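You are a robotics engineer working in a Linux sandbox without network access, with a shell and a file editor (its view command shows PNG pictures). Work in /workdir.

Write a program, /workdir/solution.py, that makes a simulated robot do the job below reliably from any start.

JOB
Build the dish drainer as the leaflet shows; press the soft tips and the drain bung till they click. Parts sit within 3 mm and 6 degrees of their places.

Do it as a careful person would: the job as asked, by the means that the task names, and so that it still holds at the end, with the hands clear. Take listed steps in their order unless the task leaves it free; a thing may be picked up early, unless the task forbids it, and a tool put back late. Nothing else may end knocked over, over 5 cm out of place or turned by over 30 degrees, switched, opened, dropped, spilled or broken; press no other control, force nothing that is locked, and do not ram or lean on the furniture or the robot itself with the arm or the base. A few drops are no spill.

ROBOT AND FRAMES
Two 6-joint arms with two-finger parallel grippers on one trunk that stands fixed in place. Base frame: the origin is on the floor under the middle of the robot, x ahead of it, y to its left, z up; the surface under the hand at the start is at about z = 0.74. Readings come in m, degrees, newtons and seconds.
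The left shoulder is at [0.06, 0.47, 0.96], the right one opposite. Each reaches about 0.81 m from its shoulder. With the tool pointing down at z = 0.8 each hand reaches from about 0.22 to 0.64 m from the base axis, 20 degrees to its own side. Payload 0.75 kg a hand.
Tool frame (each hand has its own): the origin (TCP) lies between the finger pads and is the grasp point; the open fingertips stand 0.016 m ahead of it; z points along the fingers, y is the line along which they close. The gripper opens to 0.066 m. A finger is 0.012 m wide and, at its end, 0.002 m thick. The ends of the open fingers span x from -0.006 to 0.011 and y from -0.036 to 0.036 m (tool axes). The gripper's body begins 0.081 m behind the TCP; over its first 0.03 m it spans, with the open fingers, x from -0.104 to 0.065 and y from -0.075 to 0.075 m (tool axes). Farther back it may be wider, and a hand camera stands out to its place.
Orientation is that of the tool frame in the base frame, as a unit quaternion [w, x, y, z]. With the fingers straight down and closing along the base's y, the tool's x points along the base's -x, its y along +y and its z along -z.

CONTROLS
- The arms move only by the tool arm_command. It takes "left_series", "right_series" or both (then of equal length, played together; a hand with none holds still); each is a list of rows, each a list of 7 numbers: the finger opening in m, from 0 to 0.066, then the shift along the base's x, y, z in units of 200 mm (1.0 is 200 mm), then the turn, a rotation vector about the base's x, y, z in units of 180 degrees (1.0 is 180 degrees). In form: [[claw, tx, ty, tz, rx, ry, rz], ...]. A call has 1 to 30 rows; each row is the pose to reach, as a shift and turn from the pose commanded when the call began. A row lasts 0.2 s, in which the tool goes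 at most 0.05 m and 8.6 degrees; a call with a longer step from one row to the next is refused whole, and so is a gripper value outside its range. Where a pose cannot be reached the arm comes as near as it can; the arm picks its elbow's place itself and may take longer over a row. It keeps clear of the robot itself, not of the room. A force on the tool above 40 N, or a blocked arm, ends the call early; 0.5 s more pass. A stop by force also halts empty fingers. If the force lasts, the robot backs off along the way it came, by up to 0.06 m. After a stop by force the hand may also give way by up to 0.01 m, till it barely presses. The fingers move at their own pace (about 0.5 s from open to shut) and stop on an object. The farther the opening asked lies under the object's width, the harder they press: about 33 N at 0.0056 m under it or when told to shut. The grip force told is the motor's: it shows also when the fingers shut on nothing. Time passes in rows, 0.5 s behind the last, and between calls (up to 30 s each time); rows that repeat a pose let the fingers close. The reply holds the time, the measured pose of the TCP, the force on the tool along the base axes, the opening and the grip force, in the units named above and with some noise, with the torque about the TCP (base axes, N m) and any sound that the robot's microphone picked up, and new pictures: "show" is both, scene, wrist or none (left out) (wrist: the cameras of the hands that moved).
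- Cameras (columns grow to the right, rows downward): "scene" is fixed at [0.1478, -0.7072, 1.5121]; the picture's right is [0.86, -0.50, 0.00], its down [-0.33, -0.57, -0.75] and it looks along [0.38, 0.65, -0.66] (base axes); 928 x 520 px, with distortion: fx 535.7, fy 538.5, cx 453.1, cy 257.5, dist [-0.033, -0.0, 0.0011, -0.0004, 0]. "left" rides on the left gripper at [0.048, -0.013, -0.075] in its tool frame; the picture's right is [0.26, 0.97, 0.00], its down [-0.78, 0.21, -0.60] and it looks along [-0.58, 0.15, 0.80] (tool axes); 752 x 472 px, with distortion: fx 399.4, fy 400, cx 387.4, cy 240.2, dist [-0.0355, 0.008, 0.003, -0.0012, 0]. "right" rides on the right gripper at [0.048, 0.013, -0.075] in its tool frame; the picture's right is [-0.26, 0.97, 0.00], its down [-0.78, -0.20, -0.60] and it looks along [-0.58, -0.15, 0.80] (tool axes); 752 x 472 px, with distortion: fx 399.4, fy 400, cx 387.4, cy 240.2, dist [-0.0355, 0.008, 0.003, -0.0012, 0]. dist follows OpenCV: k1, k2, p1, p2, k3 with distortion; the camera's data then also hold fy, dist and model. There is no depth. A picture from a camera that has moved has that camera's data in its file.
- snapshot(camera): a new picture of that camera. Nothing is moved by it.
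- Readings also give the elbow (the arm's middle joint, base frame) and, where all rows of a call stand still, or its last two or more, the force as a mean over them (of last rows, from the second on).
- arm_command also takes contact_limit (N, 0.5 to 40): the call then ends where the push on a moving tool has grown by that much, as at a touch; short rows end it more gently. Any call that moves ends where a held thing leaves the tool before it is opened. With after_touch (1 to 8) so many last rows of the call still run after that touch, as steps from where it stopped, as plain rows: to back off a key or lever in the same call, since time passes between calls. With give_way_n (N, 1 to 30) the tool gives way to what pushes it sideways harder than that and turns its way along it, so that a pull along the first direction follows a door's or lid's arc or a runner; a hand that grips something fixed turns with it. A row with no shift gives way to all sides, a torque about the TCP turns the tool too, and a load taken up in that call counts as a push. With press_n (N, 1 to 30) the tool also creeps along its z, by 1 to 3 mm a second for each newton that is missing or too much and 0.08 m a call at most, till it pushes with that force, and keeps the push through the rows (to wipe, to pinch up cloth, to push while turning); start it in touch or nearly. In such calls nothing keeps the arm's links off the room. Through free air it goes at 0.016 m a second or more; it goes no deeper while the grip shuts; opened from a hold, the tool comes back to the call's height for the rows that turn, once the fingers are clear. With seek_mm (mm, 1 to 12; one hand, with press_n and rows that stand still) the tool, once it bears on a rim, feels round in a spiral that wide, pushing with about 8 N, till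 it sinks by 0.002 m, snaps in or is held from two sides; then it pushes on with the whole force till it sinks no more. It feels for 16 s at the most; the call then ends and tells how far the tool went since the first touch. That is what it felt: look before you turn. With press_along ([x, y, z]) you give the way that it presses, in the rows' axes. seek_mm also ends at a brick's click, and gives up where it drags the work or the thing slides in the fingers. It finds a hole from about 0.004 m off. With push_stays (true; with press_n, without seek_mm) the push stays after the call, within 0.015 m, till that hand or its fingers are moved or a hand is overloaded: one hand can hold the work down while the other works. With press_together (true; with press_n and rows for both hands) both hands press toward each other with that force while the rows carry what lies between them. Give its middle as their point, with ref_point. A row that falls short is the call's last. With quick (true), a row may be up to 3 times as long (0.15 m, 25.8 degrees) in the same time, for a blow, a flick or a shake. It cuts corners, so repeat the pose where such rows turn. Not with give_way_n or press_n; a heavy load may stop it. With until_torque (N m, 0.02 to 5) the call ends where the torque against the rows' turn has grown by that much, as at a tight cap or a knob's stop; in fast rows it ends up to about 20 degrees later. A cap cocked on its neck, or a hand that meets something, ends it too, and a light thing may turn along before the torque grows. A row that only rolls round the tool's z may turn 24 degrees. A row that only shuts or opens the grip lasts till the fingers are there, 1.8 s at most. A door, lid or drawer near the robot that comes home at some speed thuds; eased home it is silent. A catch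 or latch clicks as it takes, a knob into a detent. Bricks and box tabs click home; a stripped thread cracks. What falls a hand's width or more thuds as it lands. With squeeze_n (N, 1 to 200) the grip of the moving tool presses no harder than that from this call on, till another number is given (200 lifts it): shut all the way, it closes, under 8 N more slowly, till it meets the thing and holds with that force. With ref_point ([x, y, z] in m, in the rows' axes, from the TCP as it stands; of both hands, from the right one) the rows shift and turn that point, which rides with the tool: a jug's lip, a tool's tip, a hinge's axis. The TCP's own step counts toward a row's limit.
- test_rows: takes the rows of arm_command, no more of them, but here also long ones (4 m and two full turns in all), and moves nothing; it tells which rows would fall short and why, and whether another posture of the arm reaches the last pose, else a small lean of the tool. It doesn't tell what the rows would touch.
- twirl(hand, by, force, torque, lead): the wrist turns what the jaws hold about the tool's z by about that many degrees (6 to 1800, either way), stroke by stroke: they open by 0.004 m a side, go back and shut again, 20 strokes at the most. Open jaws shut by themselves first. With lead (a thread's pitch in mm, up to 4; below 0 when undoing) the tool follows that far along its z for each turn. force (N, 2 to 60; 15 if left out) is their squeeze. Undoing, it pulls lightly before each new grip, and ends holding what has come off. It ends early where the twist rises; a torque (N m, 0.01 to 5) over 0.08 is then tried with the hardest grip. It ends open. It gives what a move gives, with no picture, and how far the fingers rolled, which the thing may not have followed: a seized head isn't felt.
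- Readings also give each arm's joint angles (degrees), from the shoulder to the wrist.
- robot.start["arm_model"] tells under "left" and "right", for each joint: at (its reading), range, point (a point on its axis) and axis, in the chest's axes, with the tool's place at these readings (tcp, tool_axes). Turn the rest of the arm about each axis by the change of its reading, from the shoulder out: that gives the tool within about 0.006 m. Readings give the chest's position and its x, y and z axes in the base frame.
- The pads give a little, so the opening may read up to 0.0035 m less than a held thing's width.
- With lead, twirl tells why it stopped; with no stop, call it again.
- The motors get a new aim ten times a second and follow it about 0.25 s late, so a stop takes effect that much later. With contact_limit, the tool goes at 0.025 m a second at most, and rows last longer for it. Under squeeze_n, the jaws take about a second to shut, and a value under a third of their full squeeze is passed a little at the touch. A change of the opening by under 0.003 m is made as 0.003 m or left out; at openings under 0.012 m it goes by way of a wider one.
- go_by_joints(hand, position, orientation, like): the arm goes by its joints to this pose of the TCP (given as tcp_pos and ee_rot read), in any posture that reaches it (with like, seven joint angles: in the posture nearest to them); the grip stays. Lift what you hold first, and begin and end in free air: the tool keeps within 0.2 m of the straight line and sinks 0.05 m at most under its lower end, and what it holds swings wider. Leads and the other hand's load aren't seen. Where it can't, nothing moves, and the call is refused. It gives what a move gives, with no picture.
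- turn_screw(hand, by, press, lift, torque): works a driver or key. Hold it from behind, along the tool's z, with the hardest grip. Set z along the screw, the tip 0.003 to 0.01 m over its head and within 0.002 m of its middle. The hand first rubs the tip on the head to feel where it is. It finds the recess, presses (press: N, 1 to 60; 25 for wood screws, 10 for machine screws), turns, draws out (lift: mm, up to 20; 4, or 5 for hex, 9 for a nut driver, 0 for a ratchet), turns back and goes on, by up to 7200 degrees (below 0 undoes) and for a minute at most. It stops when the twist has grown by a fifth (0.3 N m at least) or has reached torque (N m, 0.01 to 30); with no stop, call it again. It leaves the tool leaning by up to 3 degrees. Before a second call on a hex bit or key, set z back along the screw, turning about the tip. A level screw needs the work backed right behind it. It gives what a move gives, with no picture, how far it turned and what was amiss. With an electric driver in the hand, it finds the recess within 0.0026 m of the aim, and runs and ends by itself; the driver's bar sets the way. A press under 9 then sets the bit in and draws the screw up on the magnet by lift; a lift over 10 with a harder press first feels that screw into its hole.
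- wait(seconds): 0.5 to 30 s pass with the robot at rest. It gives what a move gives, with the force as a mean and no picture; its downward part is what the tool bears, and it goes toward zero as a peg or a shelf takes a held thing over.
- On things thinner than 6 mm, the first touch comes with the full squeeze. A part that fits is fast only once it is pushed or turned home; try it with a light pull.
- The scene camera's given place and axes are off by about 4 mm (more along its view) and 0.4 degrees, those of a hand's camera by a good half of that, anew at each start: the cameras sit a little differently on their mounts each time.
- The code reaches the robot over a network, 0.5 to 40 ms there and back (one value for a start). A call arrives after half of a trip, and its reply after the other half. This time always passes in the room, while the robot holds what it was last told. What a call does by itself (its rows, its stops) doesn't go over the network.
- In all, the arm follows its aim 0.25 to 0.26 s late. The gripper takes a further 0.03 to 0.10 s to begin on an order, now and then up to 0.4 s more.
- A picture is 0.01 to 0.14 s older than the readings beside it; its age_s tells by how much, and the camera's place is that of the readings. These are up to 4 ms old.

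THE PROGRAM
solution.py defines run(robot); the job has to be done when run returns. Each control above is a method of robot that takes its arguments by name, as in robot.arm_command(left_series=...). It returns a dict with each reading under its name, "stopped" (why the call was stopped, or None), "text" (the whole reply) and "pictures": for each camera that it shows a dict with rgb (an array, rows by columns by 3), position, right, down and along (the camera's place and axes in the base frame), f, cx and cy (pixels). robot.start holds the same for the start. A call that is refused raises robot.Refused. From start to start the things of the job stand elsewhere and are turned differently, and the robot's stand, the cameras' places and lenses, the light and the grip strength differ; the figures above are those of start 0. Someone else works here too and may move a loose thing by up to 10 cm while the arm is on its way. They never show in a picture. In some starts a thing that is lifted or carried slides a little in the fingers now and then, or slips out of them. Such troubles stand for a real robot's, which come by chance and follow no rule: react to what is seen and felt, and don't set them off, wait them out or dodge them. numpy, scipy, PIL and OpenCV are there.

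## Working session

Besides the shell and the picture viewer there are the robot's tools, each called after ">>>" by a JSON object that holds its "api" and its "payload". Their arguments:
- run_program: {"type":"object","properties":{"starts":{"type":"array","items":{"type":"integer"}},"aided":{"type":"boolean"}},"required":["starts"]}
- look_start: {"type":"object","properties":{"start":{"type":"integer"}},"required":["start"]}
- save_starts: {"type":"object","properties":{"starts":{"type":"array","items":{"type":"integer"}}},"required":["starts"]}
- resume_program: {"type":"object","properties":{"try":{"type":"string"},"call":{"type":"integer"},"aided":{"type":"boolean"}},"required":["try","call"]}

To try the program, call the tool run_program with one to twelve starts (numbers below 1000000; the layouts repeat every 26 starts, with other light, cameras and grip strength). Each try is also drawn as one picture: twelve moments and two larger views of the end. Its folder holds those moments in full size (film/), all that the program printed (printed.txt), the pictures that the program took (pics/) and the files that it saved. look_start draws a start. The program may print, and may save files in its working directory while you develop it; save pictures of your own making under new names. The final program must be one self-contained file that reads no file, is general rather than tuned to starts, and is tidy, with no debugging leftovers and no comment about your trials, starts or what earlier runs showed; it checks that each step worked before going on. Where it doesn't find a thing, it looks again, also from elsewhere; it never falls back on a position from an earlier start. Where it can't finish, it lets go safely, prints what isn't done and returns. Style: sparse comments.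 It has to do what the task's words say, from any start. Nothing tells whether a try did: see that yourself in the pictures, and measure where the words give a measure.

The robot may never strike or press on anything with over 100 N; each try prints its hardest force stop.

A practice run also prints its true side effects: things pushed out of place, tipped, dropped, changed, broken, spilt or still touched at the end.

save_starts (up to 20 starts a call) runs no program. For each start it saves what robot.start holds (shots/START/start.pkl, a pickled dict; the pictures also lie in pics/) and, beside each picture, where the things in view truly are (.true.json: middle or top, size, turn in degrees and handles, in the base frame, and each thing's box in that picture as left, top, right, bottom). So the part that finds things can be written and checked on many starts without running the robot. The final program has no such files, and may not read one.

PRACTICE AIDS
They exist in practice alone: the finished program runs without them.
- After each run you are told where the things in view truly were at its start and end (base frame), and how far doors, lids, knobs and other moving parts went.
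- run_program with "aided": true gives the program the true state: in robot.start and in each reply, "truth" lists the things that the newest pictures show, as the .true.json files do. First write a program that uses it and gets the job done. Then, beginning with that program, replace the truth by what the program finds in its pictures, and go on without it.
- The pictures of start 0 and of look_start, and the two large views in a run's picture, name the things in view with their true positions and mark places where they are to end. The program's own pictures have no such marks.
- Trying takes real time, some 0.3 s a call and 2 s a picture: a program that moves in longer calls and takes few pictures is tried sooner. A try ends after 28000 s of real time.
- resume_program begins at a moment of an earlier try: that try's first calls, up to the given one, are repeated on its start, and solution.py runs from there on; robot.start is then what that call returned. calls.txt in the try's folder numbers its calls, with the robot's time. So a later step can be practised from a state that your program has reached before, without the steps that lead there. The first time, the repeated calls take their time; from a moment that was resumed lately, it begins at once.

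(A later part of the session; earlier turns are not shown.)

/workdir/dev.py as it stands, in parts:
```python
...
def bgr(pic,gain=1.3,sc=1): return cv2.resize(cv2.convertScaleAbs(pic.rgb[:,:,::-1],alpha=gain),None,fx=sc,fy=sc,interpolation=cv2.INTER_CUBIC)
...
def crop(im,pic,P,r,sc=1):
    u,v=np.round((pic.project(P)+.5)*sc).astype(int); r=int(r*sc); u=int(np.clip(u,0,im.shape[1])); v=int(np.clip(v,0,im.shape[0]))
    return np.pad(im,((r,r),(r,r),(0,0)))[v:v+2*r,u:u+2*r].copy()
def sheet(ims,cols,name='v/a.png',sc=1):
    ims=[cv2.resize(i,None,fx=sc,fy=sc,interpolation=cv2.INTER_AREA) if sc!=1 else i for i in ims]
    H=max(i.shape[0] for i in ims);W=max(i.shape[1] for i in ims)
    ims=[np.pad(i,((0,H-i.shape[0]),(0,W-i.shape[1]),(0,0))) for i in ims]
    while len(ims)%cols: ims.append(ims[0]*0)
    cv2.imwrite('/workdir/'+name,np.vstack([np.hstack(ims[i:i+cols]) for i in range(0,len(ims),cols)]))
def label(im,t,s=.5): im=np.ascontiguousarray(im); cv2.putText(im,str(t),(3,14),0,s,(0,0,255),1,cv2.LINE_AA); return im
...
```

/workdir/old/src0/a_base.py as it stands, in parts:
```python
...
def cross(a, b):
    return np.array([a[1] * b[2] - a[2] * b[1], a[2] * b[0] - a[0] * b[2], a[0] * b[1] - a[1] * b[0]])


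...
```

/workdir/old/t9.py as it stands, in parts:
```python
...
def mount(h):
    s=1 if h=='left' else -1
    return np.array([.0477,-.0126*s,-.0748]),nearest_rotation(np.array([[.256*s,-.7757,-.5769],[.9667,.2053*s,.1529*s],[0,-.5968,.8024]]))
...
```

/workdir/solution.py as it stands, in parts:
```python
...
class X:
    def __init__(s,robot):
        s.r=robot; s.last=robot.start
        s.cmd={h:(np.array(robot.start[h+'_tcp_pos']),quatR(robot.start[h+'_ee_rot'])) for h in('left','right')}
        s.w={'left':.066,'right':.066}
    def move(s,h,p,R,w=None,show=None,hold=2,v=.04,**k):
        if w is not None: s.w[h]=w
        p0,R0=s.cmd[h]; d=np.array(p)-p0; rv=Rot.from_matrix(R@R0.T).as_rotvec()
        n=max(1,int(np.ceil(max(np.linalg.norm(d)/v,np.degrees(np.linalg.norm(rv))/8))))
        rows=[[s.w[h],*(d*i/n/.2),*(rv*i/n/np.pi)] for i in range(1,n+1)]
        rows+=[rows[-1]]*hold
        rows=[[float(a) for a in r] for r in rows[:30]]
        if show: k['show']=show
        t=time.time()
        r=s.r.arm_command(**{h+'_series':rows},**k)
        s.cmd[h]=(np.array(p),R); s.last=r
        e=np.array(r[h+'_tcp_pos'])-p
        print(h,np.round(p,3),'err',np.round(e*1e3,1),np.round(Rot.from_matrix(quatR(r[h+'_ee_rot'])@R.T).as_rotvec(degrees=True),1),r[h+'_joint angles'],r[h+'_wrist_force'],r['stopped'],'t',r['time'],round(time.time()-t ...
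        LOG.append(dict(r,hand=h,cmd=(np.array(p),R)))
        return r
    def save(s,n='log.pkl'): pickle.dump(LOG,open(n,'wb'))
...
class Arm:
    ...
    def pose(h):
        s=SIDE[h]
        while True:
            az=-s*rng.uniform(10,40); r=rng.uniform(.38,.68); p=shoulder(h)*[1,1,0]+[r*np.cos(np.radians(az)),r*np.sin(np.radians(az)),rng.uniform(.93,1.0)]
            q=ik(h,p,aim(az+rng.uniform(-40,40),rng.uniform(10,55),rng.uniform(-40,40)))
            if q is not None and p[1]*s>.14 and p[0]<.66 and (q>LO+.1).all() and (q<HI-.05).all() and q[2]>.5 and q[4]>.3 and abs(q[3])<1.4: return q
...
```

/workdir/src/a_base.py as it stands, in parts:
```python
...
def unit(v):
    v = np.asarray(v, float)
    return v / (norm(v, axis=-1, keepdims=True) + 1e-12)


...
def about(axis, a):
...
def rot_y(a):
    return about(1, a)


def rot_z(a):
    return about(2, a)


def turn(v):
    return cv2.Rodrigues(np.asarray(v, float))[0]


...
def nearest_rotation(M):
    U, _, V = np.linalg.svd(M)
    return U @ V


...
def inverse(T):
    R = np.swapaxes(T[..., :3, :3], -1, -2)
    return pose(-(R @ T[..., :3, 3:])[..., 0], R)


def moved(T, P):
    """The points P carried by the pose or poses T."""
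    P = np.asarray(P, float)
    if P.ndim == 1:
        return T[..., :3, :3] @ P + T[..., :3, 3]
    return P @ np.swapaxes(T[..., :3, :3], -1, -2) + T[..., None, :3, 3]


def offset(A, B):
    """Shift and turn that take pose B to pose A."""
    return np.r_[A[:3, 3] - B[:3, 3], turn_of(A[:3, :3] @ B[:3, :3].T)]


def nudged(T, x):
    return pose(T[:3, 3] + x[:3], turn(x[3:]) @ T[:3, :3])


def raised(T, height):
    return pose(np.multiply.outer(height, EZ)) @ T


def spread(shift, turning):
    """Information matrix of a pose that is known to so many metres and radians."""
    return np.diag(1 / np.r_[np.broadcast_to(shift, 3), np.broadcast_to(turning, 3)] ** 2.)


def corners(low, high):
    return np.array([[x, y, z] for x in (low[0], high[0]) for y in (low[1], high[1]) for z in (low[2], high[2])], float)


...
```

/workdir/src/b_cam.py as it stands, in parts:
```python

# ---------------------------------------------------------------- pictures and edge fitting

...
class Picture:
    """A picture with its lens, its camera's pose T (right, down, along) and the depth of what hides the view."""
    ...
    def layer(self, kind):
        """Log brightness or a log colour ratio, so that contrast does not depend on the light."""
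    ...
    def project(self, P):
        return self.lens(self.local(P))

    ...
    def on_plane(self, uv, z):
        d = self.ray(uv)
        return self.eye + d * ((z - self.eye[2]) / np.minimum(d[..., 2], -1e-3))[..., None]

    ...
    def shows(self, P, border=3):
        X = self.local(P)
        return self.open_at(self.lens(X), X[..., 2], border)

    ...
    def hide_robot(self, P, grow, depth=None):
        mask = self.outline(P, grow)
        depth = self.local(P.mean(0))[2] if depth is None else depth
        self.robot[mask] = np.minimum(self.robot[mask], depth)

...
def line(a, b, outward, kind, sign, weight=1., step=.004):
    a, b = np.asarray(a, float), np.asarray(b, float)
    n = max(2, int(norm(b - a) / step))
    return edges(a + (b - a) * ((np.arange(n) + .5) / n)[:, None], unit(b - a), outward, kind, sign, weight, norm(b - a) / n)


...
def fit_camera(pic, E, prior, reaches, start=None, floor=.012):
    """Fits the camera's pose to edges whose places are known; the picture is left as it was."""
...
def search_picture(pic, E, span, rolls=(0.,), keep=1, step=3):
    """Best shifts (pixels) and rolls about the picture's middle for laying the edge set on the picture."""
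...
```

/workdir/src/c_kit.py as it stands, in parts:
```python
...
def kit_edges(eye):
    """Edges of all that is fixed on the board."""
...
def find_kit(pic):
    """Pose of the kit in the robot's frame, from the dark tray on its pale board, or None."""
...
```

```bash
cd /workdir; cat > src/d_arm.py <<'E'


# ---------------------------------------------------------------- arms

UPPER_ARM, FOREARM, WRIST = np.array([.05955, 0, .3]), .3, .1997
LOW, HIGH = np.array([-170, -95, 24, -165, 15, -168]) * DEG, np.array([170, 68.5, 165, 165, 122, 168]) * DEG
STIFFNESS = np.array([43, 265, 227, 10, 37, 10.])
SAG = np.array([0, .147, .095, 1., .25, 0]) * DEG
SLACK, SLACK_PER_LOAD = np.array([.17, .45, .1, .13, .19, .13]) * DEG, np.array([0, .078, .1, 0, 0, 0]) * DEG
WIDE = .066


def frames(q):
    """The hand's pose and each joint's place and axis, in the shoulder's frame."""
    R, turned = np.eye(3), []
    for joint, axis in enumerate((2, 1, 1, 2, 1, 2)):
        R = R @ about(axis, q[..., joint])
        turned.append(R)
    elbow = turned[1] @ UPPER_ARM
    wrist = elbow + turned[2][..., 2] * FOREARM
    return (pose(wrist + R[..., 2] * WRIST, R), np.stack([0 * elbow, 0 * elbow, elbow, wrist, wrist, wrist], -2),
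            np.stack([M[..., axis] for M, axis in zip(turned, (2, 1, 1, 2, 1, 2))], -2))


def joints_for(T):
    """Joint angles, elbow up, for hand poses in the shoulder's frame; NaN where they are out of reach."""
    wrist = T[..., :3, 3] - T[..., :3, 2] * WRIST
    r, upper, bend = np.hypot(wrist[..., 0], wrist[..., 1]), norm(UPPER_ARM), np.arctan2(UPPER_ARM[0], UPPER_ARM[2])
    c = (r * r + wrist[..., 2] ** 2 - upper ** 2 - FOREARM ** 2) / (2 * upper * FOREARM)
    b = np.where(np.abs(c) < 1, np.arccos(np.clip(c, -1, 1)), np.nan)
    q1 = np.arctan2(wrist[..., 1], wrist[..., 0])
    q2 = np.arctan2(r, wrist[..., 2]) - np.arctan2(FOREARM * np.sin(b), upper + FOREARM * c) - bend
    M = np.swapaxes(rot_z(q1) @ rot_y(q2 + b + bend), -1, -2) @ T[..., :3, :3]
    return np.stack([q1, q2, b + bend, np.arctan2(M[..., 1, 2], M[..., 0, 2]), np.arccos(np.clip(M[..., 2, 2], -1, 1)),
                     np.arctan2(M[..., 2, 1], -M[..., 2, 0])], -1)


def leeway(q):
    """How far the joints are from their nearest limit; negative where they are past it or out of reach."""
    return np.nan_to_num(np.minimum(q - LOW, HIGH - q).min(-1), nan=-1.)


def jacobian(q):
    T, places, spindles = frames(q)
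    return np.vstack([np.cross(spindles, T[:3, 3] - places).T, spindles.T])


def loads(q):
    """Torque of the arm's own weight on each joint."""
    T, places, spindles = frames(q)
    elbow, wrist = places[..., 2, :], places[..., 3, :]
    torque = 0
    for middle, mass, joints in ((elbow / 2, 1., 2), ((elbow + wrist) / 2, 1.2, 3), (wrist + T[..., :3, 2] * .09, .9, 5)):
        torque = torque - 9.81 * mass * np.cross(spindles, middle[..., None, :] - places)[..., 2] * (np.arange(6) < joints)
    return torque


def aims_for(q, move):
    """What the soft joints must be told so that they arrive at q by this move."""
    load = loads(q)
    slack = SLACK + SLACK_PER_LOAD * np.abs(load)
    return q - SAG * load + slack * np.clip(move / (.06 * DEG), -1, 1)


def finger_edges(width):
    out = []
    for s in (1, -1):
        def at(*v):
            return (np.array(v) * MM + EY * width / 2) * [1, s, 1]
        for a, b, outward in ((at(8.39, 2.07, 16.68), at(19.04, 24.74, -36), [1, s, 1]),
                              (at(-1.58, 0, 16.68), at(-21.34, 5.44, -40), [-1, -.3 * s, 0])):
            out.append(line(a + (b - a) * .03, a + (b - a) * .8, outward, LIT, 1, step=.0012))
        out.append(line(at(-.6, 0, 16.68), at(7.4, 0, 16.68), [0, -s, .3], LIT, 1, step=.0006))
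    return np.vstack(out)


class Arm:
    """One arm. Its true base, joint zeros and camera mount are worked out from what its camera sees."""

    def __init__(self, robot, name):
        self.robot, self.name, self.side = robot, name, 1 if name == 'left' else -1
        s = self.side
        self.shoulder = np.add(robot.start['chest position'], robot.start['arm_model'][name]['point'][1])
        self.nominal = pose([.0477, -.0126 * s, -.0748], nearest_rotation(
            np.array([[.256 * s, -.7757, -.5769], [.9667, .2053 * s, .1529 * s], [0, -.5968, .8024]])))
        self.mount, self.zero, self.base = self.nominal, np.zeros(6), None
        self.errors, self.sightings, self.finger_fit = np.zeros(18), [], None
        self.prior = np.diag(1 / np.r_[[.012] * 3, np.array([.7, .7, .7, .8, .8, .8, 2.2, 2.2, 2.2]) * DEG,
                                       [.002] * 3, [.25 * DEG] * 3] ** 2)
        self.cov = np.linalg.inv(self.prior)
        self.opening, self.held, self.grip = WIDE, None, None
        self.read(robot.start)
        self.aim, self.synced = aims_for(self.q, 0), False

    def read(self, reply):
        told = np.array(reply[self.name + '_joint angles'])[[0, 1, 3, 4, 5, 6]] * DEG
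        q = told * [-self.side, 1, 1, -self.side, 1, -self.side]
        R = Rotation.from_quat(np.roll(reply[self.name + '_ee_rot'], -1)).as_matrix()
        miss = offset(pose(reply[self.name + '_tcp_pos'] - self.shoulder, R), frames(q)[0])
        w = np.repeat([1 / 1e-4, 1 / 1.5e-3], 3)
        self.q = q + np.linalg.lstsq(np.vstack([jacobian(q) * w[:, None], np.eye(6) / 8e-4]), np.r_[miss * w, np.zeros(6)], rcond=None)[0]
        self.width = reply[self.name + '_width']
        self.force = np.array(reply.get(self.name + '_mean force', reply[self.name + '_wrist_force']))

    def hand(self, q=None):
        return self.base @ frames((self.q if q is None else q) + self.zero)[0]

    def solve(self, T):
        return joints_for(inverse(self.base) @ T) - self.zero

    def place(self, kit):
        self.base = self.rough_base = inverse(kit) @ pose(self.shoulder)

    def camera(self, q):
        """The camera's pose and how it moves with the 18 errors."""
        T, places, spindles = frames(q + self.zero)
        T, places, spindles = self.base @ T, moved(self.base, places), spindles @ self.base[:3, :3].T
        C = T @ self.mount
        places, spindles = np.vstack([np.tile(self.base[:3, 3], (3, 1)), places]), np.vstack([np.eye(3), spindles])
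        J = np.zeros((6, 18))
        J[:3, :3], J[:3, 3:12], J[3:, 3:12] = np.eye(3), np.cross(spindles, C[:3, 3] - places).T, spindles.T
        J[:3, 12:15] = J[3:, 15:] = T[:3, :3]
        return C, J

    def calibrate(self):
        """Fits the errors to the sightings so far; those near in time and posture count most."""
        self.sightings = self.sightings[:8] + self.sightings[8:][-22:]
        for _ in range(2 if len(self.sightings) > 8 else 4):
            H, g = self.prior.copy(), -self.prior @ self.errors
            if self.finger_fit:
                W = softened(self.finger_fit.info, .15 * MM, .08 * DEG)
                H[12:, 12:] += W
                g[12:] += W @ offset(self.finger_fit.T, self.mount)
            for age, (q, T, info) in enumerate(self.sightings[::-1]):
                C, J = self.camera(q)
                doubt = .12 + min(.4, norm(q - self.sightings[-1][0])) + .012 * age
                W, r = softened(info, doubt * MM, .17 * doubt * DEG), offset(T, C)
                W = W / (1 + r @ W @ r / 40) if len(self.sightings) > 4 else W
                H += J.T @ W @ J
                g += J.T @ W @ r
            self.cov = np.linalg.inv(H)
            self.errors = self.errors + self.cov @ g
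            self.base, self.zero = nudged(self.rough_base, self.errors[:6]), self.errors[6:12]
            self.mount = nudged(self.nominal, self.errors[12:])

    def fit_fingers(self, pic):
        kept, pic.T = pic.T, self.nominal
        fit = fit_camera(pic, finger_edges(self.width), spread(.002, .22 * DEG), (30, 24, 16, 10, 6, 4, 3, 2), self.mount, .06)
        pic.T = kept
        if fit.share > .45 and (not self.finger_fit or fit.support > self.finger_fit.support):
            self.finger_fit = fit
            self.calibrate()

    def send(self, aims, **options):
        """Plays joint aims, one for each row."""
        start = frames(self.aim)[0]
        rows = [np.r_[self.opening, offset(T, start) / np.repeat([.2, np.pi], 3)].tolist() for T in frames(np.array(aims))[0]]
        reply = self.robot.arm_command(**{self.name + '_series': rows}, **options)
        self.read(reply)
        self.aim = aims[-1]
        if reply['stopped']:
            self.aim, self.synced = aims_for(self.q, 0), False
        return reply

    def sync(self):
        """Tells the arm a pose outright, so that it is known what later rows count from."""
        aim = aims_for(self.q, 0)
        T = frames(aim)[0]
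        self.read(self.robot.go_by_joints(hand=self.name, position=(T[:3, 3] + self.shoulder).tolist(),
                                          orientation=np.roll(Rotation.from_matrix(T[:3, :3]).as_quat(), 1).tolist()))
        self.aim, self.synced = aim, True


def softened(info, shift, turning):
    """The information that is left when a pose has this much further doubt."""
    return np.linalg.inv(np.linalg.inv(info + np.eye(6)) + np.diag(np.repeat([shift, turning], 3) ** 2))
E
cat > src/x_tour.py <<'E'

import pickle
def box_(lo,hi): return corners(lo,hi)
BLADE=np.vstack([box_((-1.6,0,15),(8.4,2.1,16.5)),[(20,0,-40),(20,27,-40),(-22,0,-40),(-22,27,-40)]])*MM
KNUCK=np.array([(x,y,z) for x,z in((18,-38),(26,-43),(30,-50),(29,-57),(22,-64),(22,-81),(-25,-81),(-25,-38)) for y in(0,24)])*MM
def tool(az,tilt,roll=0): return rot_z(az*DEG)@rot_y(np.pi-tilt*DEG)@rot_z(roll*DEG)
def glide(a,path,step=1.):
    path=np.array([a.q]+list(path)); mv=np.diff(path,axis=0); A=np.vstack([a.aim,aims_for(path[1:],mv)]); out=[]
    for u,v in zip(A,A[1:]):
        n=1
        while True:
            cm=u+(v-u)*np.linspace(0,1,n+1)[:,None]; T=frames(cm)[0]; d=np.array([offset(x,y) for x,y in zip(T[1:],T)])
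            if norm(d[:,:3],axis=1).max()<.042*step and norm(d[:,3:],axis=1).max()<.13*step: break
            n+=1
        out+=list(cm[1:])
    for i in range(0,len(out),20): r=a.send(out[i:i+20])
    return r
PICS=[]
def shoot(a,A,tag,loc=True):
    r=a.robot.snapshot(camera=a.name); pic=Picture(r['pictures'][a.name])
    for b in A: b.read(r)
    if len(a.sightings)<6 and a.width>.06: a.fit_fingers(pic)
    pic.T,J=a.camera(a.q); H=a.hand()
    for s in(1,-1):
        for B in(BLADE,KNUCK): pic.hide_robot(moved(H,(B+[0,a.width/2,0])*[1,s,1]),8,0)
    cov=J@a.cov@J.T*2+np.diag(np.repeat([.4*MM,.07*DEG],3)**2); prior=np.linalg.inv(cov); E=kit_edges(pic.eye)
    px=400*np.sqrt(np.trace(cov[3:,3:])/3+np.trace(cov[:3,:3])/3/.25**2); T0=pic.T
    if px>2.5:
        st=[pose(T0[:3,3],T0[:3,:3]@turn([d[1]/430,-d[0]/430,0])@rot_z(-ro)) for d,ro in search_picture(pic,E[pic.shows(E[:,:3])],int(min(66,3.5*px+6)),np.arange(-4,5)*1.5*DEG if px>10 else [0],3)]
        f=max((fit_camera(pic,E,prior,(7,5,3,2),s) for s in st or [None]),key=lambda f:f.support)
    else: f=fit_camera(pic,E,prior,(5,3,2))
    ok=f.share>.45 and f.support>25 and loc
    P(tag,a.name,'px %.1f share %.2f sup %.0f'%(px,f.share,f.support),offset(f.T,T0)*[1e3,1e3,1e3,57,57,57],a.finger_fit and round(a.finger_fit.share,2))
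    if ok: a.sightings.append((a.q,f.T,f.info)); a.calibrate(); pic.T=a.camera(a.q)[0]
    PICS.append(dict(tag=tag,data=r['pictures'][a.name],T=pic.T,name=a.name,hands={b.name:b.hand() for b in A},w={b.name:b.width for b in A}))
def view(a,target,dist,R,up=.15):
    ray=a.mount[:3,:3]@unit([0,-up,1]); T=pose(np.array(target)-R@(a.mount[:3,3]+ray*dist),R); q=a.solve(T)
    return (q,T) if leeway(q)>0 else (None,T)
def begin(robot):
    global P
    np.set_printoptions(precision=2,suppress=True,linewidth=170)
    f=open('log.txt','w'); P=lambda *a:print(*a,file=f,flush=True)
    A=[Arm(robot,h) for h in('left','right')]; kit=find_kit(Picture(robot.start['pictures']['scene']))
    for a in A: a.place(kit); a.fit_fingers(Picture(robot.start['pictures'][a.name])); a.sync(); a.park=np.array([a.side*5,-25,115,0,80,0])*DEG
    for a in A: glide(a,[a.park])
    for a in A:
        s=a.side
        for tg,d,az,t,ro in(((0,0,.02),.36,-45,0,0),((0,.03,.02),.3,-10,20,40),((0,0,.02),.27,-80,25,-50),((0,.2,.02),.33,-20,-10,-30),((0,-.03,.02),.3,-50,45,170*0+70),((0,0,.02),.24,-45,35,0)):
            q,T=view(a,np.array(tg)*[1,s,1],d,tool(az*s,t,ro*s))
            if q is None or T[2,3]<.15: P('skip',tg,T[:3,3]); continue
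            glide(a,[q]); shoot(a,A,'cal')
        P(a.errors*np.r_[[1e3]*3,[57]*9,[1e3]*3,[57]*3]); glide(a,[a.park])
    return A
E
cat > src/y_run.py <<'E'
def run(robot):
    A=begin(robot); L,R=A
    # close-ups
    def tour(a,tag,tg,d,opts,zmin=.06):
        for az,t,ro in opts:
            q,T=view(a,tg,d,tool(az,t,ro),.05)
            if q is None or T[2,3]<zmin: P('skip',tag,az,t,ro,T[:3,3]); continue
            up=a.solve(raised(T,max(.01,.17-T[2,3])))
            if leeway(up)<0: continue
            glide(a,[up]); glide(a,[q]); shoot(a,A,tag); glide(a,[up])
    tour(R,'tip',[.361-.528,-.364,.01],.135,[(20,10,0),(20,-10,0),(-40,20,0),(60,30,0),(20,30,170*0-90)],.04)
    tour(R,'tip',[.397-.528,-.269,.01],.135,[(30,10,0),(70,20,0)],.04)
    tour(R,'cup',[.659-.528,-.254,.08],.17,[(20,10,0),(20,30,90),(20,40,160),(0,30,0)],.14)
    tour(R,'cup',[.629-.528,-.434,.05],.2,[(0,10,0),(-20,30,90),(0,40,160)],.13)
    tour(R,'leaflet',[.27,-.15,.1],.36,[(20,30,0),(50,30,0)],.15)
    tour(R,'peg',[.005,-.3,.07],.21,[(20,30,0),(50,40,0)],.14)
    glide(R,[R.park])
    tour(L,'div',[.13,.29,.07],.19,[(-10,20,0),(-60,30,0),(-70,20,-30)],.14)
    tour(L,'hoop',[-.01,.365,.06],.21,[(-70,30,0),(-40,30,0)],.14)
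    tour(L,'bung',[.115,.12,.02],.2,[(-30,20,0),(-50,40,150),(-60,30,-50)],.12)
    tour(L,'leaflet',[.27,.0,.1],.38,[(-20,30,0),(-50,30,0)],.15)
    # turntable
    glide(L,[L.park]); c=np.array([-.12,.12,.27])
    q,T=view(R,c+[0,0,.07],.36,tool(75,50,0),.25); P('obs',q,T[:3,3]); glide(R,[q]); shoot(R,A,'bg',False)
    for ro in range(-165,166,30):
        q=L.solve(pose(c,tool(-45,0,ro)))
        if leeway(q)>0: glide(L,[q]); shoot(R,A,'grip',False)
    glide(R,[R.park])
    pickle.dump(PICS,open('pics.pkl','wb'))
E
cat > mk.sh <<'E'
#!/bin/bash
cd /workdir; cat src/[a-w]_*.py $@ > solution.py
E
chmod +x mk.sh; ./mk.sh src/x_tour.py src/y_run.py; python3 -m py_compile solution.py && echo ok
```

```text
ok
```

>>> {"api": "run_program", "payload": {"starts": [0]}}

```text
start 0: the program crashed; ended at 11 s after 6 calls; force stops 0; side effects: none; picture: runs/009_start0/film.png
truly, at the start (base frame, m): plate hoop middle [0.518, 0.368, 0.798], turned -90.0 degrees; plate hoop middle [0.518, 0.332, 0.798], turned -90.0 degrees; plate hoop middle [0.518, 0.296, 0.798], turned -90.0 degrees; plate hoop middle [0.518, 0.26, 0.798], turned -90.0 degrees; plate hoop middle [0.518, 0.224, 0.798], turned -90.0 degrees; plate hoop middle [0.518, 0.188, 0.798], turned -90.0 degrees; bamboo peg middle [0.533, -0.202, 0.802], turned 90.0 degrees; bamboo peg middle [0.533, -0.252, 0.802], turned 90.0 degrees; bamboo peg middle [0.533, -0.302, 0.802], turned 90.0 degrees; bamboo peg middle [0.533, -0.352, 0.802], turned 90.0 degrees; white cutlery cup middle [0.629, -0.431, 0.788], turned -73.0 degrees; teal cutlery cup middle [0.659, -0.251, 0.794], turned 108.0 degrees; orange cup divider middle [0.658, 0.293, 0.803], turned -90.0 degrees; soft peg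 tip middle [0.361, -0.361, 0.75], turned -105.0 degrees; soft peg tip middle [0.397, -0.266, 0.75], turned -93.0 degrees; soft peg tip middle [0.48, -0.232, 0.762], turned 151.0 degrees
truly, at the end (base frame, m): plate hoop middle [0.518, 0.368, 0.798], turned -90.0 degrees; plate hoop middle [0.518, 0.332, 0.798], turned -90.0 degrees; plate hoop middle [0.518, 0.296, 0.798], turned -90.0 degrees; plate hoop middle [0.518, 0.26, 0.798], turned -90.0 degrees; plate hoop middle [0.518, 0.224, 0.798], turned -90.0 degrees; plate hoop middle [0.518, 0.188, 0.798], turned -90.0 degrees; bamboo peg middle [0.533, -0.202, 0.802], turned 90.0 degrees; bamboo peg middle [0.533, -0.252, 0.802], turned 90.0 degrees; bamboo peg middle [0.533, -0.302, 0.802], turned 90.0 degrees; bamboo peg middle [0.533, -0.352, 0.802], turned 90.0 degrees; white cutlery cup middle [0.629, -0.431, 0.788], turned -73.0 degrees; teal cutlery cup middle [0.659, -0.251, 0.794], turned 108.0 degrees; orange cup divider middle [0.658, 0.293, 0.803], turned -90.0 degrees; soft peg tip middle [0.361, -0.361, 0.75], turned -105.0 degrees; soft peg tip middle [0.397, -0.266, 0.75], turned -93.0 degrees; soft peg tip middle [0.48, -0.232, 0.762], turned 151.0 degrees
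Traceback (most recent call last):
  File "solution.py", line 723, in run
    A=begin(robot); L,R=A
  File "solution.py", line 719, in begin
    glide(a,[q]); shoot(a,A,'cal')
                  ~~~~~^^^^^^^^^^^
  File "solution.py", line 689, in shoot
    for b in A: b.read(r)
                ~~~~~~^^^
  File "solution.py", line 588, in read
    told = np.array(reply[self.name + '_joint angles'])[[0, 1, 3, 4, 5, 6]] * DEG
                    ~~~~~^^^^^^^^^^^^^^^^^^^^^^^^^^^^^
KeyError: 'left_joint angles'
```

```bash
cd /workdir; cat runs/009_start0/log.txt | cut -c1-130
```

```text
(no output)
```

```bash
cd /workdir; sed -i "s/r=a.robot.snapshot(camera=a.name); pic=/r=a.send([a.aim],show='wrist'); pic=/" src/x_tour.py; sed -i "s/^    A=begin(robot); L,R=A/    A=begin(robot); L,R=A; s=robot.snapshot(camera='left'); P(list(s),s['text'][:300])/" src/y_run.py; ./mk.sh src/x_tour.py src/y_run.py
```

```text
(no output)
```

>>> {"api": "run_program", "payload": {"starts": [0]}}

```text
start 0: the program ran to its end; ended at 137 s after 94 calls; force stops 0; side effects: none; picture: runs/010_start0/film.png
truly, at the start (base frame, m): plate hoop middle [0.518, 0.368, 0.798], turned -90.0 degrees; plate hoop middle [0.518, 0.332, 0.798], turned -90.0 degrees; plate hoop middle [0.518, 0.296, 0.798], turned -90.0 degrees; plate hoop middle [0.518, 0.26, 0.798], turned -90.0 degrees; plate hoop middle [0.518, 0.224, 0.798], turned -90.0 degrees; plate hoop middle [0.518, 0.188, 0.798], turned -90.0 degrees; bamboo peg middle [0.533, -0.202, 0.802], turned 90.0 degrees; bamboo peg middle [0.533, -0.252, 0.802], turned 90.0 degrees; bamboo peg middle [0.533, -0.302, 0.802], turned 90.0 degrees; bamboo peg middle [0.533, -0.352, 0.802], turned 90.0 degrees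; white cutlery cup middle [0.629, -0.431, 0.788], turned -73.0 degrees; teal cutlery cup middle [0.659, -0.251, 0.794], turned 108.0 degrees; orange cup divider middle [0.658, 0.293, 0.803], turned -90.0 degrees; soft peg tip middle [0.361, -0.361, 0.75], turned -105.0 degrees; soft peg tip middle [0.397, -0.266, 0.75], turned -93.0 degrees; soft peg tip middle [0.48, -0.232, 0.762], turned 151.0 degrees
truly, at the end (base frame, m): plate hoop middle [0.518, 0.368, 0.798], turned -90.0 degrees; plate hoop middle [0.518, 0.332, 0.798], turned -90.0 degrees; plate hoop middle [0.518, 0.296, 0.798], turned -90.0 degrees; plate hoop middle [0.518, 0.26, 0.798], turned -90.0 degrees; plate hoop middle [0.518, 0.224, 0.798], turned -90.0 degrees; plate hoop middle [0.518, 0.188, 0.798], turned -90.0 degrees; bamboo peg middle [0.533, -0.202, 0.802], turned 90.0 degrees; bamboo peg middle [0.533, -0.252, 0.802], turned 90.0 degrees; bamboo peg middle [0.533, -0.302, 0.802], turned 90.0 degrees; bamboo peg middle [0.533, -0.352, 0.802], turned 90.0 degrees; white cutlery cup middle [0.629, -0.431, 0.788], turned -73.0 degrees; teal cutlery cup middle [0.659, -0.251, 0.794], turned 108.0 degrees; orange cup divider middle [0.658, 0.293, 0.803], turned -90.0 degrees; soft peg tip middle [0.361, -0.361, 0.75], turned -105.0 degrees; soft peg tip middle [0.397, -0.266, 0.75], turned -93.0 degrees; soft peg tip middle [0.48, -0.232, 0.762], turned 151.0 degrees
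```

```bash
cd /workdir; cat runs/010_start0/log.txt | cut -c1-130
```

```text
cal left px 41.6 share 0.91 sup 490 [5.98 7.03 5.37 0.55 2.38 2.21] 0.81
cal left px 5.8 share 0.89 sup 464 [ 2.15 -1.09 -0.4  -0.25  0.18  0.11] 0.86
cal left px 2.1 share 0.92 sup 480 [ 0.44 -0.08  0.82  0.01  0.05  0.06] 0.86
cal left px 1.7 share 0.87 sup 325 [-0.36  0.49  0.03  0.11 -0.03 -0.01] 0.86
skip (0, -0.03, 0.02) [-0.05  0.15  0.12]
skip (0, 0, 0.02) [-0.1   0.08  0.1 ]
[11.52  5.91  2.31  0.06  0.52  0.03  0.04 -0.22 -0.55 -1.27  2.6  -2.58 -0.72 -1.22  2.2   0.07 -0.08 -0.01]
skip (0, 0, 0.02) [-0.11 -0.06  0.26]
cal right px 41.1 share 0.88 sup 412 [-3.58  7.18  2.53  1.8  -1.16  0.88] 0.83
cal right px 5.8 share 0.90 sup 427 [-0.29 -0.85 -1.06 -0.26 -0.26 -0.27] 0.83
skip (0, 0.2, 0.02) [-0.06 -0.14  0.25]
skip (0, -0.03, 0.02) [-0.05 -0.15  0.11]
skip (0, 0, 0.02) [-0.1  -0.08  0.1 ]
[-7.44  2.77  2.33 -0.21  0.39  0.01  0.01 -0.33 -0.2  -0.38 -2.16 -0.16 -1.27 -1.9  -0.54  0.14 -0.06 -0.12]
['stopped', 'text', 'taken', 'pictures'] taken
tip right px 3.5 share 0.72 sup 38 [-2.06  0.9  -0.29  0.1   0.08  0.09] 0.96
tip right px 1.9 share 0.99 sup 12 [-0.4   0.42 -0.05  0.09  0.04 -0.02] 0.96
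skip tip -40 20 0 [-0.19 -0.33  0.04]
skip tip 60 30 0 [-0.2  -0.4   0.03]
skip tip 20 30 -90 [-0.18 -0.4   0.04]
tip right px 1.6 share 0.62 sup 66 [ 0.58  0.09 -0.4  -0.07 -0.03 -0.07] 0.96
skip tip 70 20 0 [-0.15 -0.3   0.04]
skip cup 20 10 0 [ 0.07 -0.26  0.14]
cup right px 2.7 share 0.63 sup 27 [-0.15 -0.43 -0.14 -0.01  0.05  0.01] 0.96
cup right px 1.8 share 0.82 sup 53 [-0.12  0.12 -0.29  0.07  0.04  0.13] 0.96
skip cup 0 30 0 [ 0.06 -0.24  0.11]
skip cup 0 10 0 [ 0.02 -0.42  0.13]
cup right px 1.7 share 0.81 sup 12 [ 0.28 -0.02 -0.22  0.05  0.01  0.05] 0.96
skip cup 0 40 160 [ 0.09 -0.43  0.16]
leaflet right px 1.3 share 0.91 sup 48 [ 0.   -0.08  0.06  0.07 -0.03 -0.05] 0.96
leaflet right px 1.8 share 0.90 sup 173 [-0.08 -0.12  0.34 -0.09 -0.09  0.12] 0.96
skip peg 20 30 0 [-0.1  -0.32  0.12]
skip peg 50 40 0 [-0.08 -0.38  0.1 ]
skip div -10 20 0 [0.05 0.29 0.13]
skip div -60 30 0 [0.07 0.36 0.12]
skip div -70 20 -30 [0.07 0.34 0.14]
skip hoop -70 30 0 [-0.06  0.46  0.12]
skip hoop -40 30 0 [-0.1   0.42  0.12]
skip bung -30 20 0 [0.03 0.15 0.09]
bung left px 2.4 share 0.95 sup 218 [-0.09 -0.22 -1.16  0.1   0.2  -0.07] 0.86
skip bung -60 30 -50 [0.03 0.15 0.09]
leaflet left px 1.3 share 0.87 sup 80 [-0.11 -0.18  0.02  0.   -0.01 -0.07] 0.9
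leaflet left px 1.4 share 0.91 sup 155 [ 0.05  0.34  0.16  0.06 -0.04 -0.05] 0.9
obs [ 0.74 -0.16  1.61  0.52  1.02 -0.68] [-0.21 -0.12  0.44]
bg right px 1.8 share 0.79 sup 24 [0.   0.04 0.17 0.04 0.02 0.02] 0.96
grip right px 1.8 share 0.77 sup 22 [-0.02  0.04  0.15  0.03  0.02  0.03] 0.96
grip right px 1.8 share 0.79 sup 23 [ 0.05  0.04  0.08  0.02 -0.02 -0.01] 0.96
grip right px 1.8 share 0.81 sup 23 [ 0.04  0.05  0.09  0.02 -0.01 -0.01] 0.96
grip right px 1.8 share 0.78 sup 22 [-0.01  0.03  0.07  0.01  0.01  0.01] 0.96
grip right px 1.8 share 0.77 sup 22 [-0.01  0.01  0.03  0.01  0.02  0.01] 0.96
grip right px 1.8 share 0.78 sup 22 [-0.03  0.01  0.06  0.02  0.03  0.02] 0.96
grip right px 1.8 share 0.79 sup 22 [-0.02  0.02  0.09  0.02  0.03  0.02] 0.96
grip right px 1.8 share 0.78 sup 22 [-0.01  0.02  0.12  0.03  0.02  0.02] 0.96
grip right px 1.8 share 0.77 sup 22 [0.02 0.04 0.16 0.03 0.01 0.01] 0.96
grip right px 1.8 share 0.77 sup 21 [-0.01  0.03  0.14  0.03  0.01  0.02] 0.96
grip right px 1.8 share 0.77 sup 21 [-0.03 -0.01  0.02  0.01  0.03  0.02] 0.96
grip right px 1.8 share 0.77 sup 21 [-0.05 -0.01  0.04  0.02  0.03  0.03] 0.96
```

```bash
cd /workdir; cat >> dev.py <<'E'
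def pics(run):
    out=[]
    for d in pickle.load(open(f'/workdir/runs/{run}/pics.pkl','rb')):
        p=Picture(d['data']); p.T=d['T']; p.__dict__.update({k:v for k,v in d.items() if k not in('data','w')}); p.widths=d['w']; out.append(p)
    return out
E
cat > t.py <<'E'
from dev import *
V=pics('010_start0')
sheet([label(bgr(p),(i,p.tag)) for i,p in enumerate(V) if p.tag in('tip','cup','leaflet','bung')][:9],3,sc=.8)
sheet([label(bgr(p,2.2),(i,p.tag))[:,100:650] for i,p in enumerate(V) if p.tag in('grip',)],4,'v/b.png',sc=.75)
E
python3 t.py
```

```text
(no output)
```

View /workdir/v/a.png

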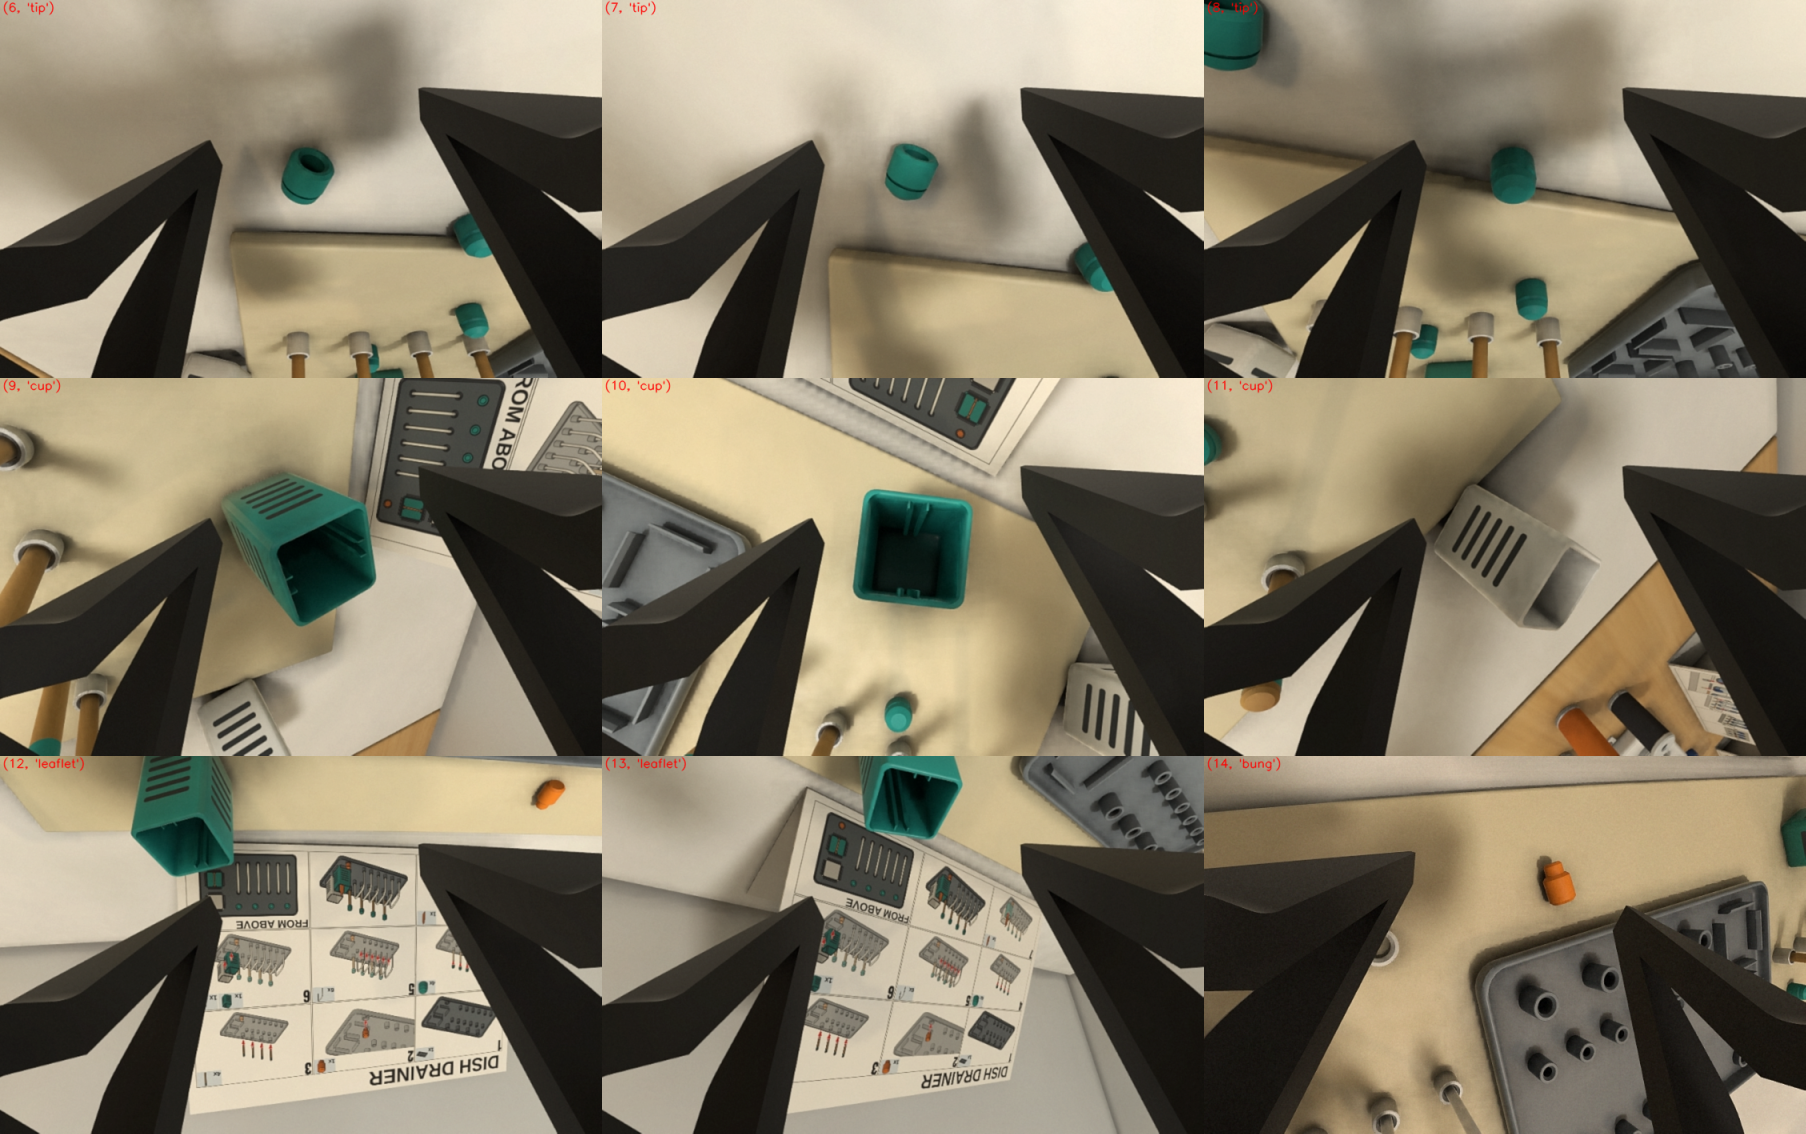

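View /workdir/v/b.png

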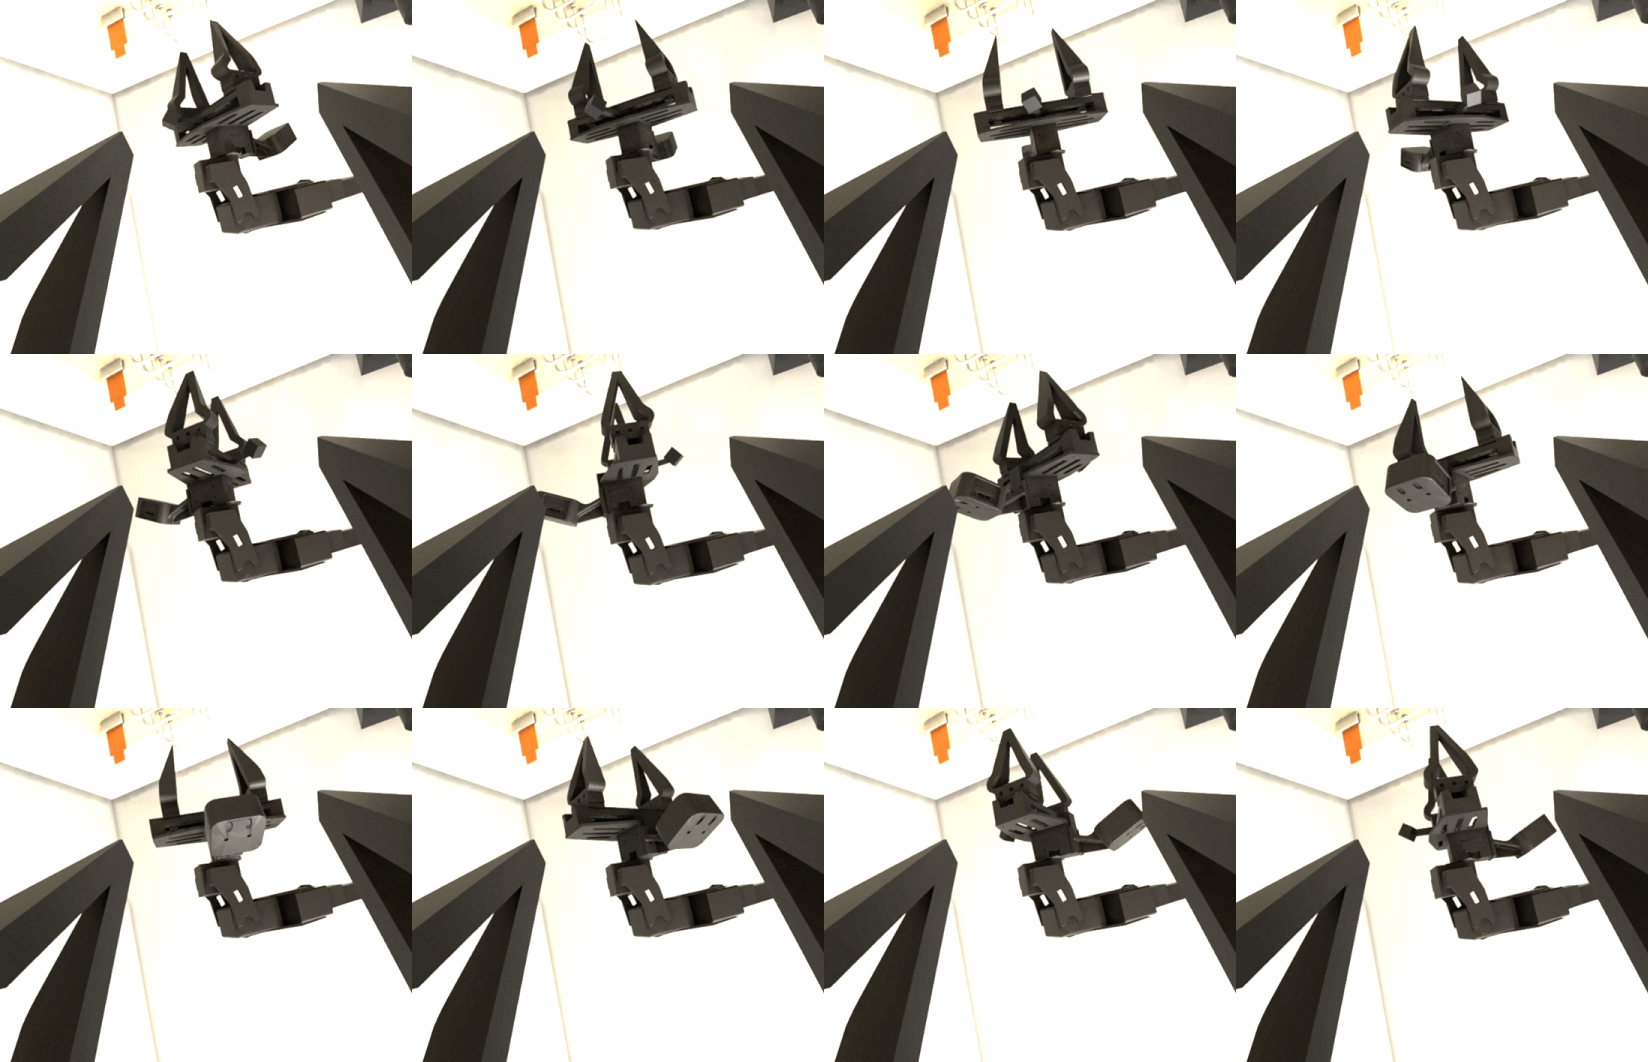

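```bash
cd /workdir; cat > t.py <<'E'
from dev import *
V=pics('010_start0'); G=[p for p in V if p.tag=='grip']
xs,ys,zs=np.arange(-125,86,1.5),np.arange(-90,91,1.5),np.arange(-225,26,1.5)
P=np.stack(np.meshgrid(xs,ys,zs,indexing='ij'),-1).reshape(-1,3)*MM; idx=np.arange(len(P))
for p in G:
    dark=p.rgb.mean(2)<85; dark=cv2.dilate(dark.astype(np.uint8),np.ones((2,2),np.uint8))>0
    uv=np.clip(np.round(p.project(moved(p.hands['left'],P[idx]))).astype(int),0,[p.w-1,p.h-1]); idx=idx[dark[uv[:,1],uv[:,0]]]
O=np.zeros(len(P),bool); O[idx]=1; O=O.reshape(len(xs),len(ys),len(zs)); np.save('hull.npy',P[idx])
ims=[]
for ax,u,n in((1,xs,'x'),(0,ys,'y')):
    im=(255-np.clip(O.sum(ax).T*6+O.any(ax).T*50,0,255)).astype(np.uint8); im=cv2.cvtColor(cv2.resize(im,None,fx=4.5,fy=4.5,interpolation=cv2.INTER_NEAREST),cv2.COLOR_GRAY2BGR)
    for v in range(-220,100,20):
        a=int((v-u[0]+.75)*3); b=int((v-zs[0]+.75)*3); cv2.line(im,(a,0),(a,2000),(255,180,180)); cv2.line(im,(0,b),(2000,b),(255,180,180)); cv2.putText(im,str(v),(a+1,10),0,.35,(0,0,255)); cv2.putText(im,str(v),(0,b-1),0,.35,(0,0,255))
    ims.append(im)
sheet(ims,2)
Q=P[idx]*1e3
for z in range(-215,20,10):
    s=Q[np.abs(Q[:,2]-z)<5]; f=s[np.abs(s[:,1])>32]; c=s[s[:,0]>32]; d=s[s[:,0]<-42]
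    r=lambda a:'x %4d %4d y %4d %4d'%(a[:,0].min(),a[:,0].max(),a[:,1].min(),a[:,1].max()) if len(a) else ' '*23
    print(z,r(s),'| side',r(f),'| cam',r(c),'| dum',r(d))
ims=[]
for i,c,r in((6,[-.167,-.364,.01],45),(7,[-.167,-.364,.01],45),(8,[-.131,-.269,.01],45),(14,[.115,.118,.02],45)):
    p=V[i]; m=(p.layer(ORANGE if i==14 else TEAL)>.45).astype(np.uint8); n,l,st,ce=cv2.connectedComponentsWithStats(m); k=1+np.argmin(norm(ce[1:]-p.project(np.array(c)),axis=1)+1e3*(st[1:,4]<200)); c=p.on_plane(ce[k],c[2]); print(c)
    ims.append(crop(bgr(p,1.8,4),p,c,r,4))
p=V[10]; a=cv2.resize(bgr(p,2.2)[125:305,300:480],(720,720),interpolation=cv2.INTER_CUBIC); p=V[9]; b=cv2.resize(bgr(p,2.2)[110:320,270:480],(720,720),interpolation=cv2.INTER_CUBIC)
cv2.imwrite('v/b.png',np.vstack([np.hstack(ims),np.hstack([a,b])]))
E
python3 t.py
```

```text
-215 x  -20   20 y  -19   19 | side                         | cam                         | dum                        
-205 x  -23   22 y  -22   22 | side                         | cam                         | dum                        
-195 x  -24   23 y  -24   24 | side                         | cam                         | dum                        
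-185 x  -24   25 y  -24   25 | side                         | cam                         | dum                        
-175 x  -24   25 y  -24   24 | side                         | cam                         | dum                        
-165 x  -21   20 y  -21   21 | side                         | cam                         | dum                        
-155 x  -18   19 y  -18   19 | side                         | cam                         | dum                        
-145 x  -15   16 y  -16   16 | side                         | cam                         | dum                        
-135 x  -90   20 y  -24   24 | side                         | cam                         | dum x  -90  -42 y  -24   24
-125 x -110   16 y  -33   30 | side x  -89  -45 y  -33  -33 | cam                         | dum x -110  -42 y  -33   30
-115 x -125   14 y  -31   31 | side                         | cam                         | dum x -125  -42 y  -31   31
-105 x -125   25 y  -66   67 | side x  -21   17 y  -66   67 | cam                         | dum x -125  -69 y  -24   28
-95 x -107   53 y  -76   76 | side x  -33   29 y  -76   76 | cam x   32   53 y  -21   13 | dum x -107  -92 y  -22   22
-85 x  -38   62 y  -76   76 | side x  -35   40 y  -76   76 | cam x   32   62 y  -33    9 | dum                        
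-75 x  -36   61 y  -76   76 | side x  -30   25 y  -76   76 | cam x   40   61 y  -22   -3 | dum                        
-65 x  -26   26 y  -72   72 | side x  -26   26 y  -72   72 | cam                         | dum                        
-55 x  -26   28 y  -61   60 | side x  -26   28 y  -61   60 | cam                         | dum                        
-45 x  -26   28 y  -61   60 | side x  -26   28 y  -61   60 | cam                         | dum                        
-35 x  -23   22 y  -58   58 | side x  -23   22 y  -58   58 | cam                         | dum                        
-25 x  -20   19 y  -54   54 | side x  -20   19 y  -54   54 | cam                         | dum                        
-15 x  -15   16 y  -51   51 | side x  -15   16 y  -51   51 | cam                         | dum                        
-5 x  -11   14 y  -46   46 | side x  -11   14 y  -46   46 | cam                         | dum                        
5 x   -6   11 y  -40   40 | side x   -6   11 y  -40   40 | cam                         | dum                        
15 x   -3    8 y  -36   36 | side x   -3    8 y  -36   36 | cam                         | dum                        
[-0.17 -0.36  0.01]
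[-0.17 -0.36  0.01]
[-0.13 -0.27  0.01]
[0.14 0.09 0.02]
```

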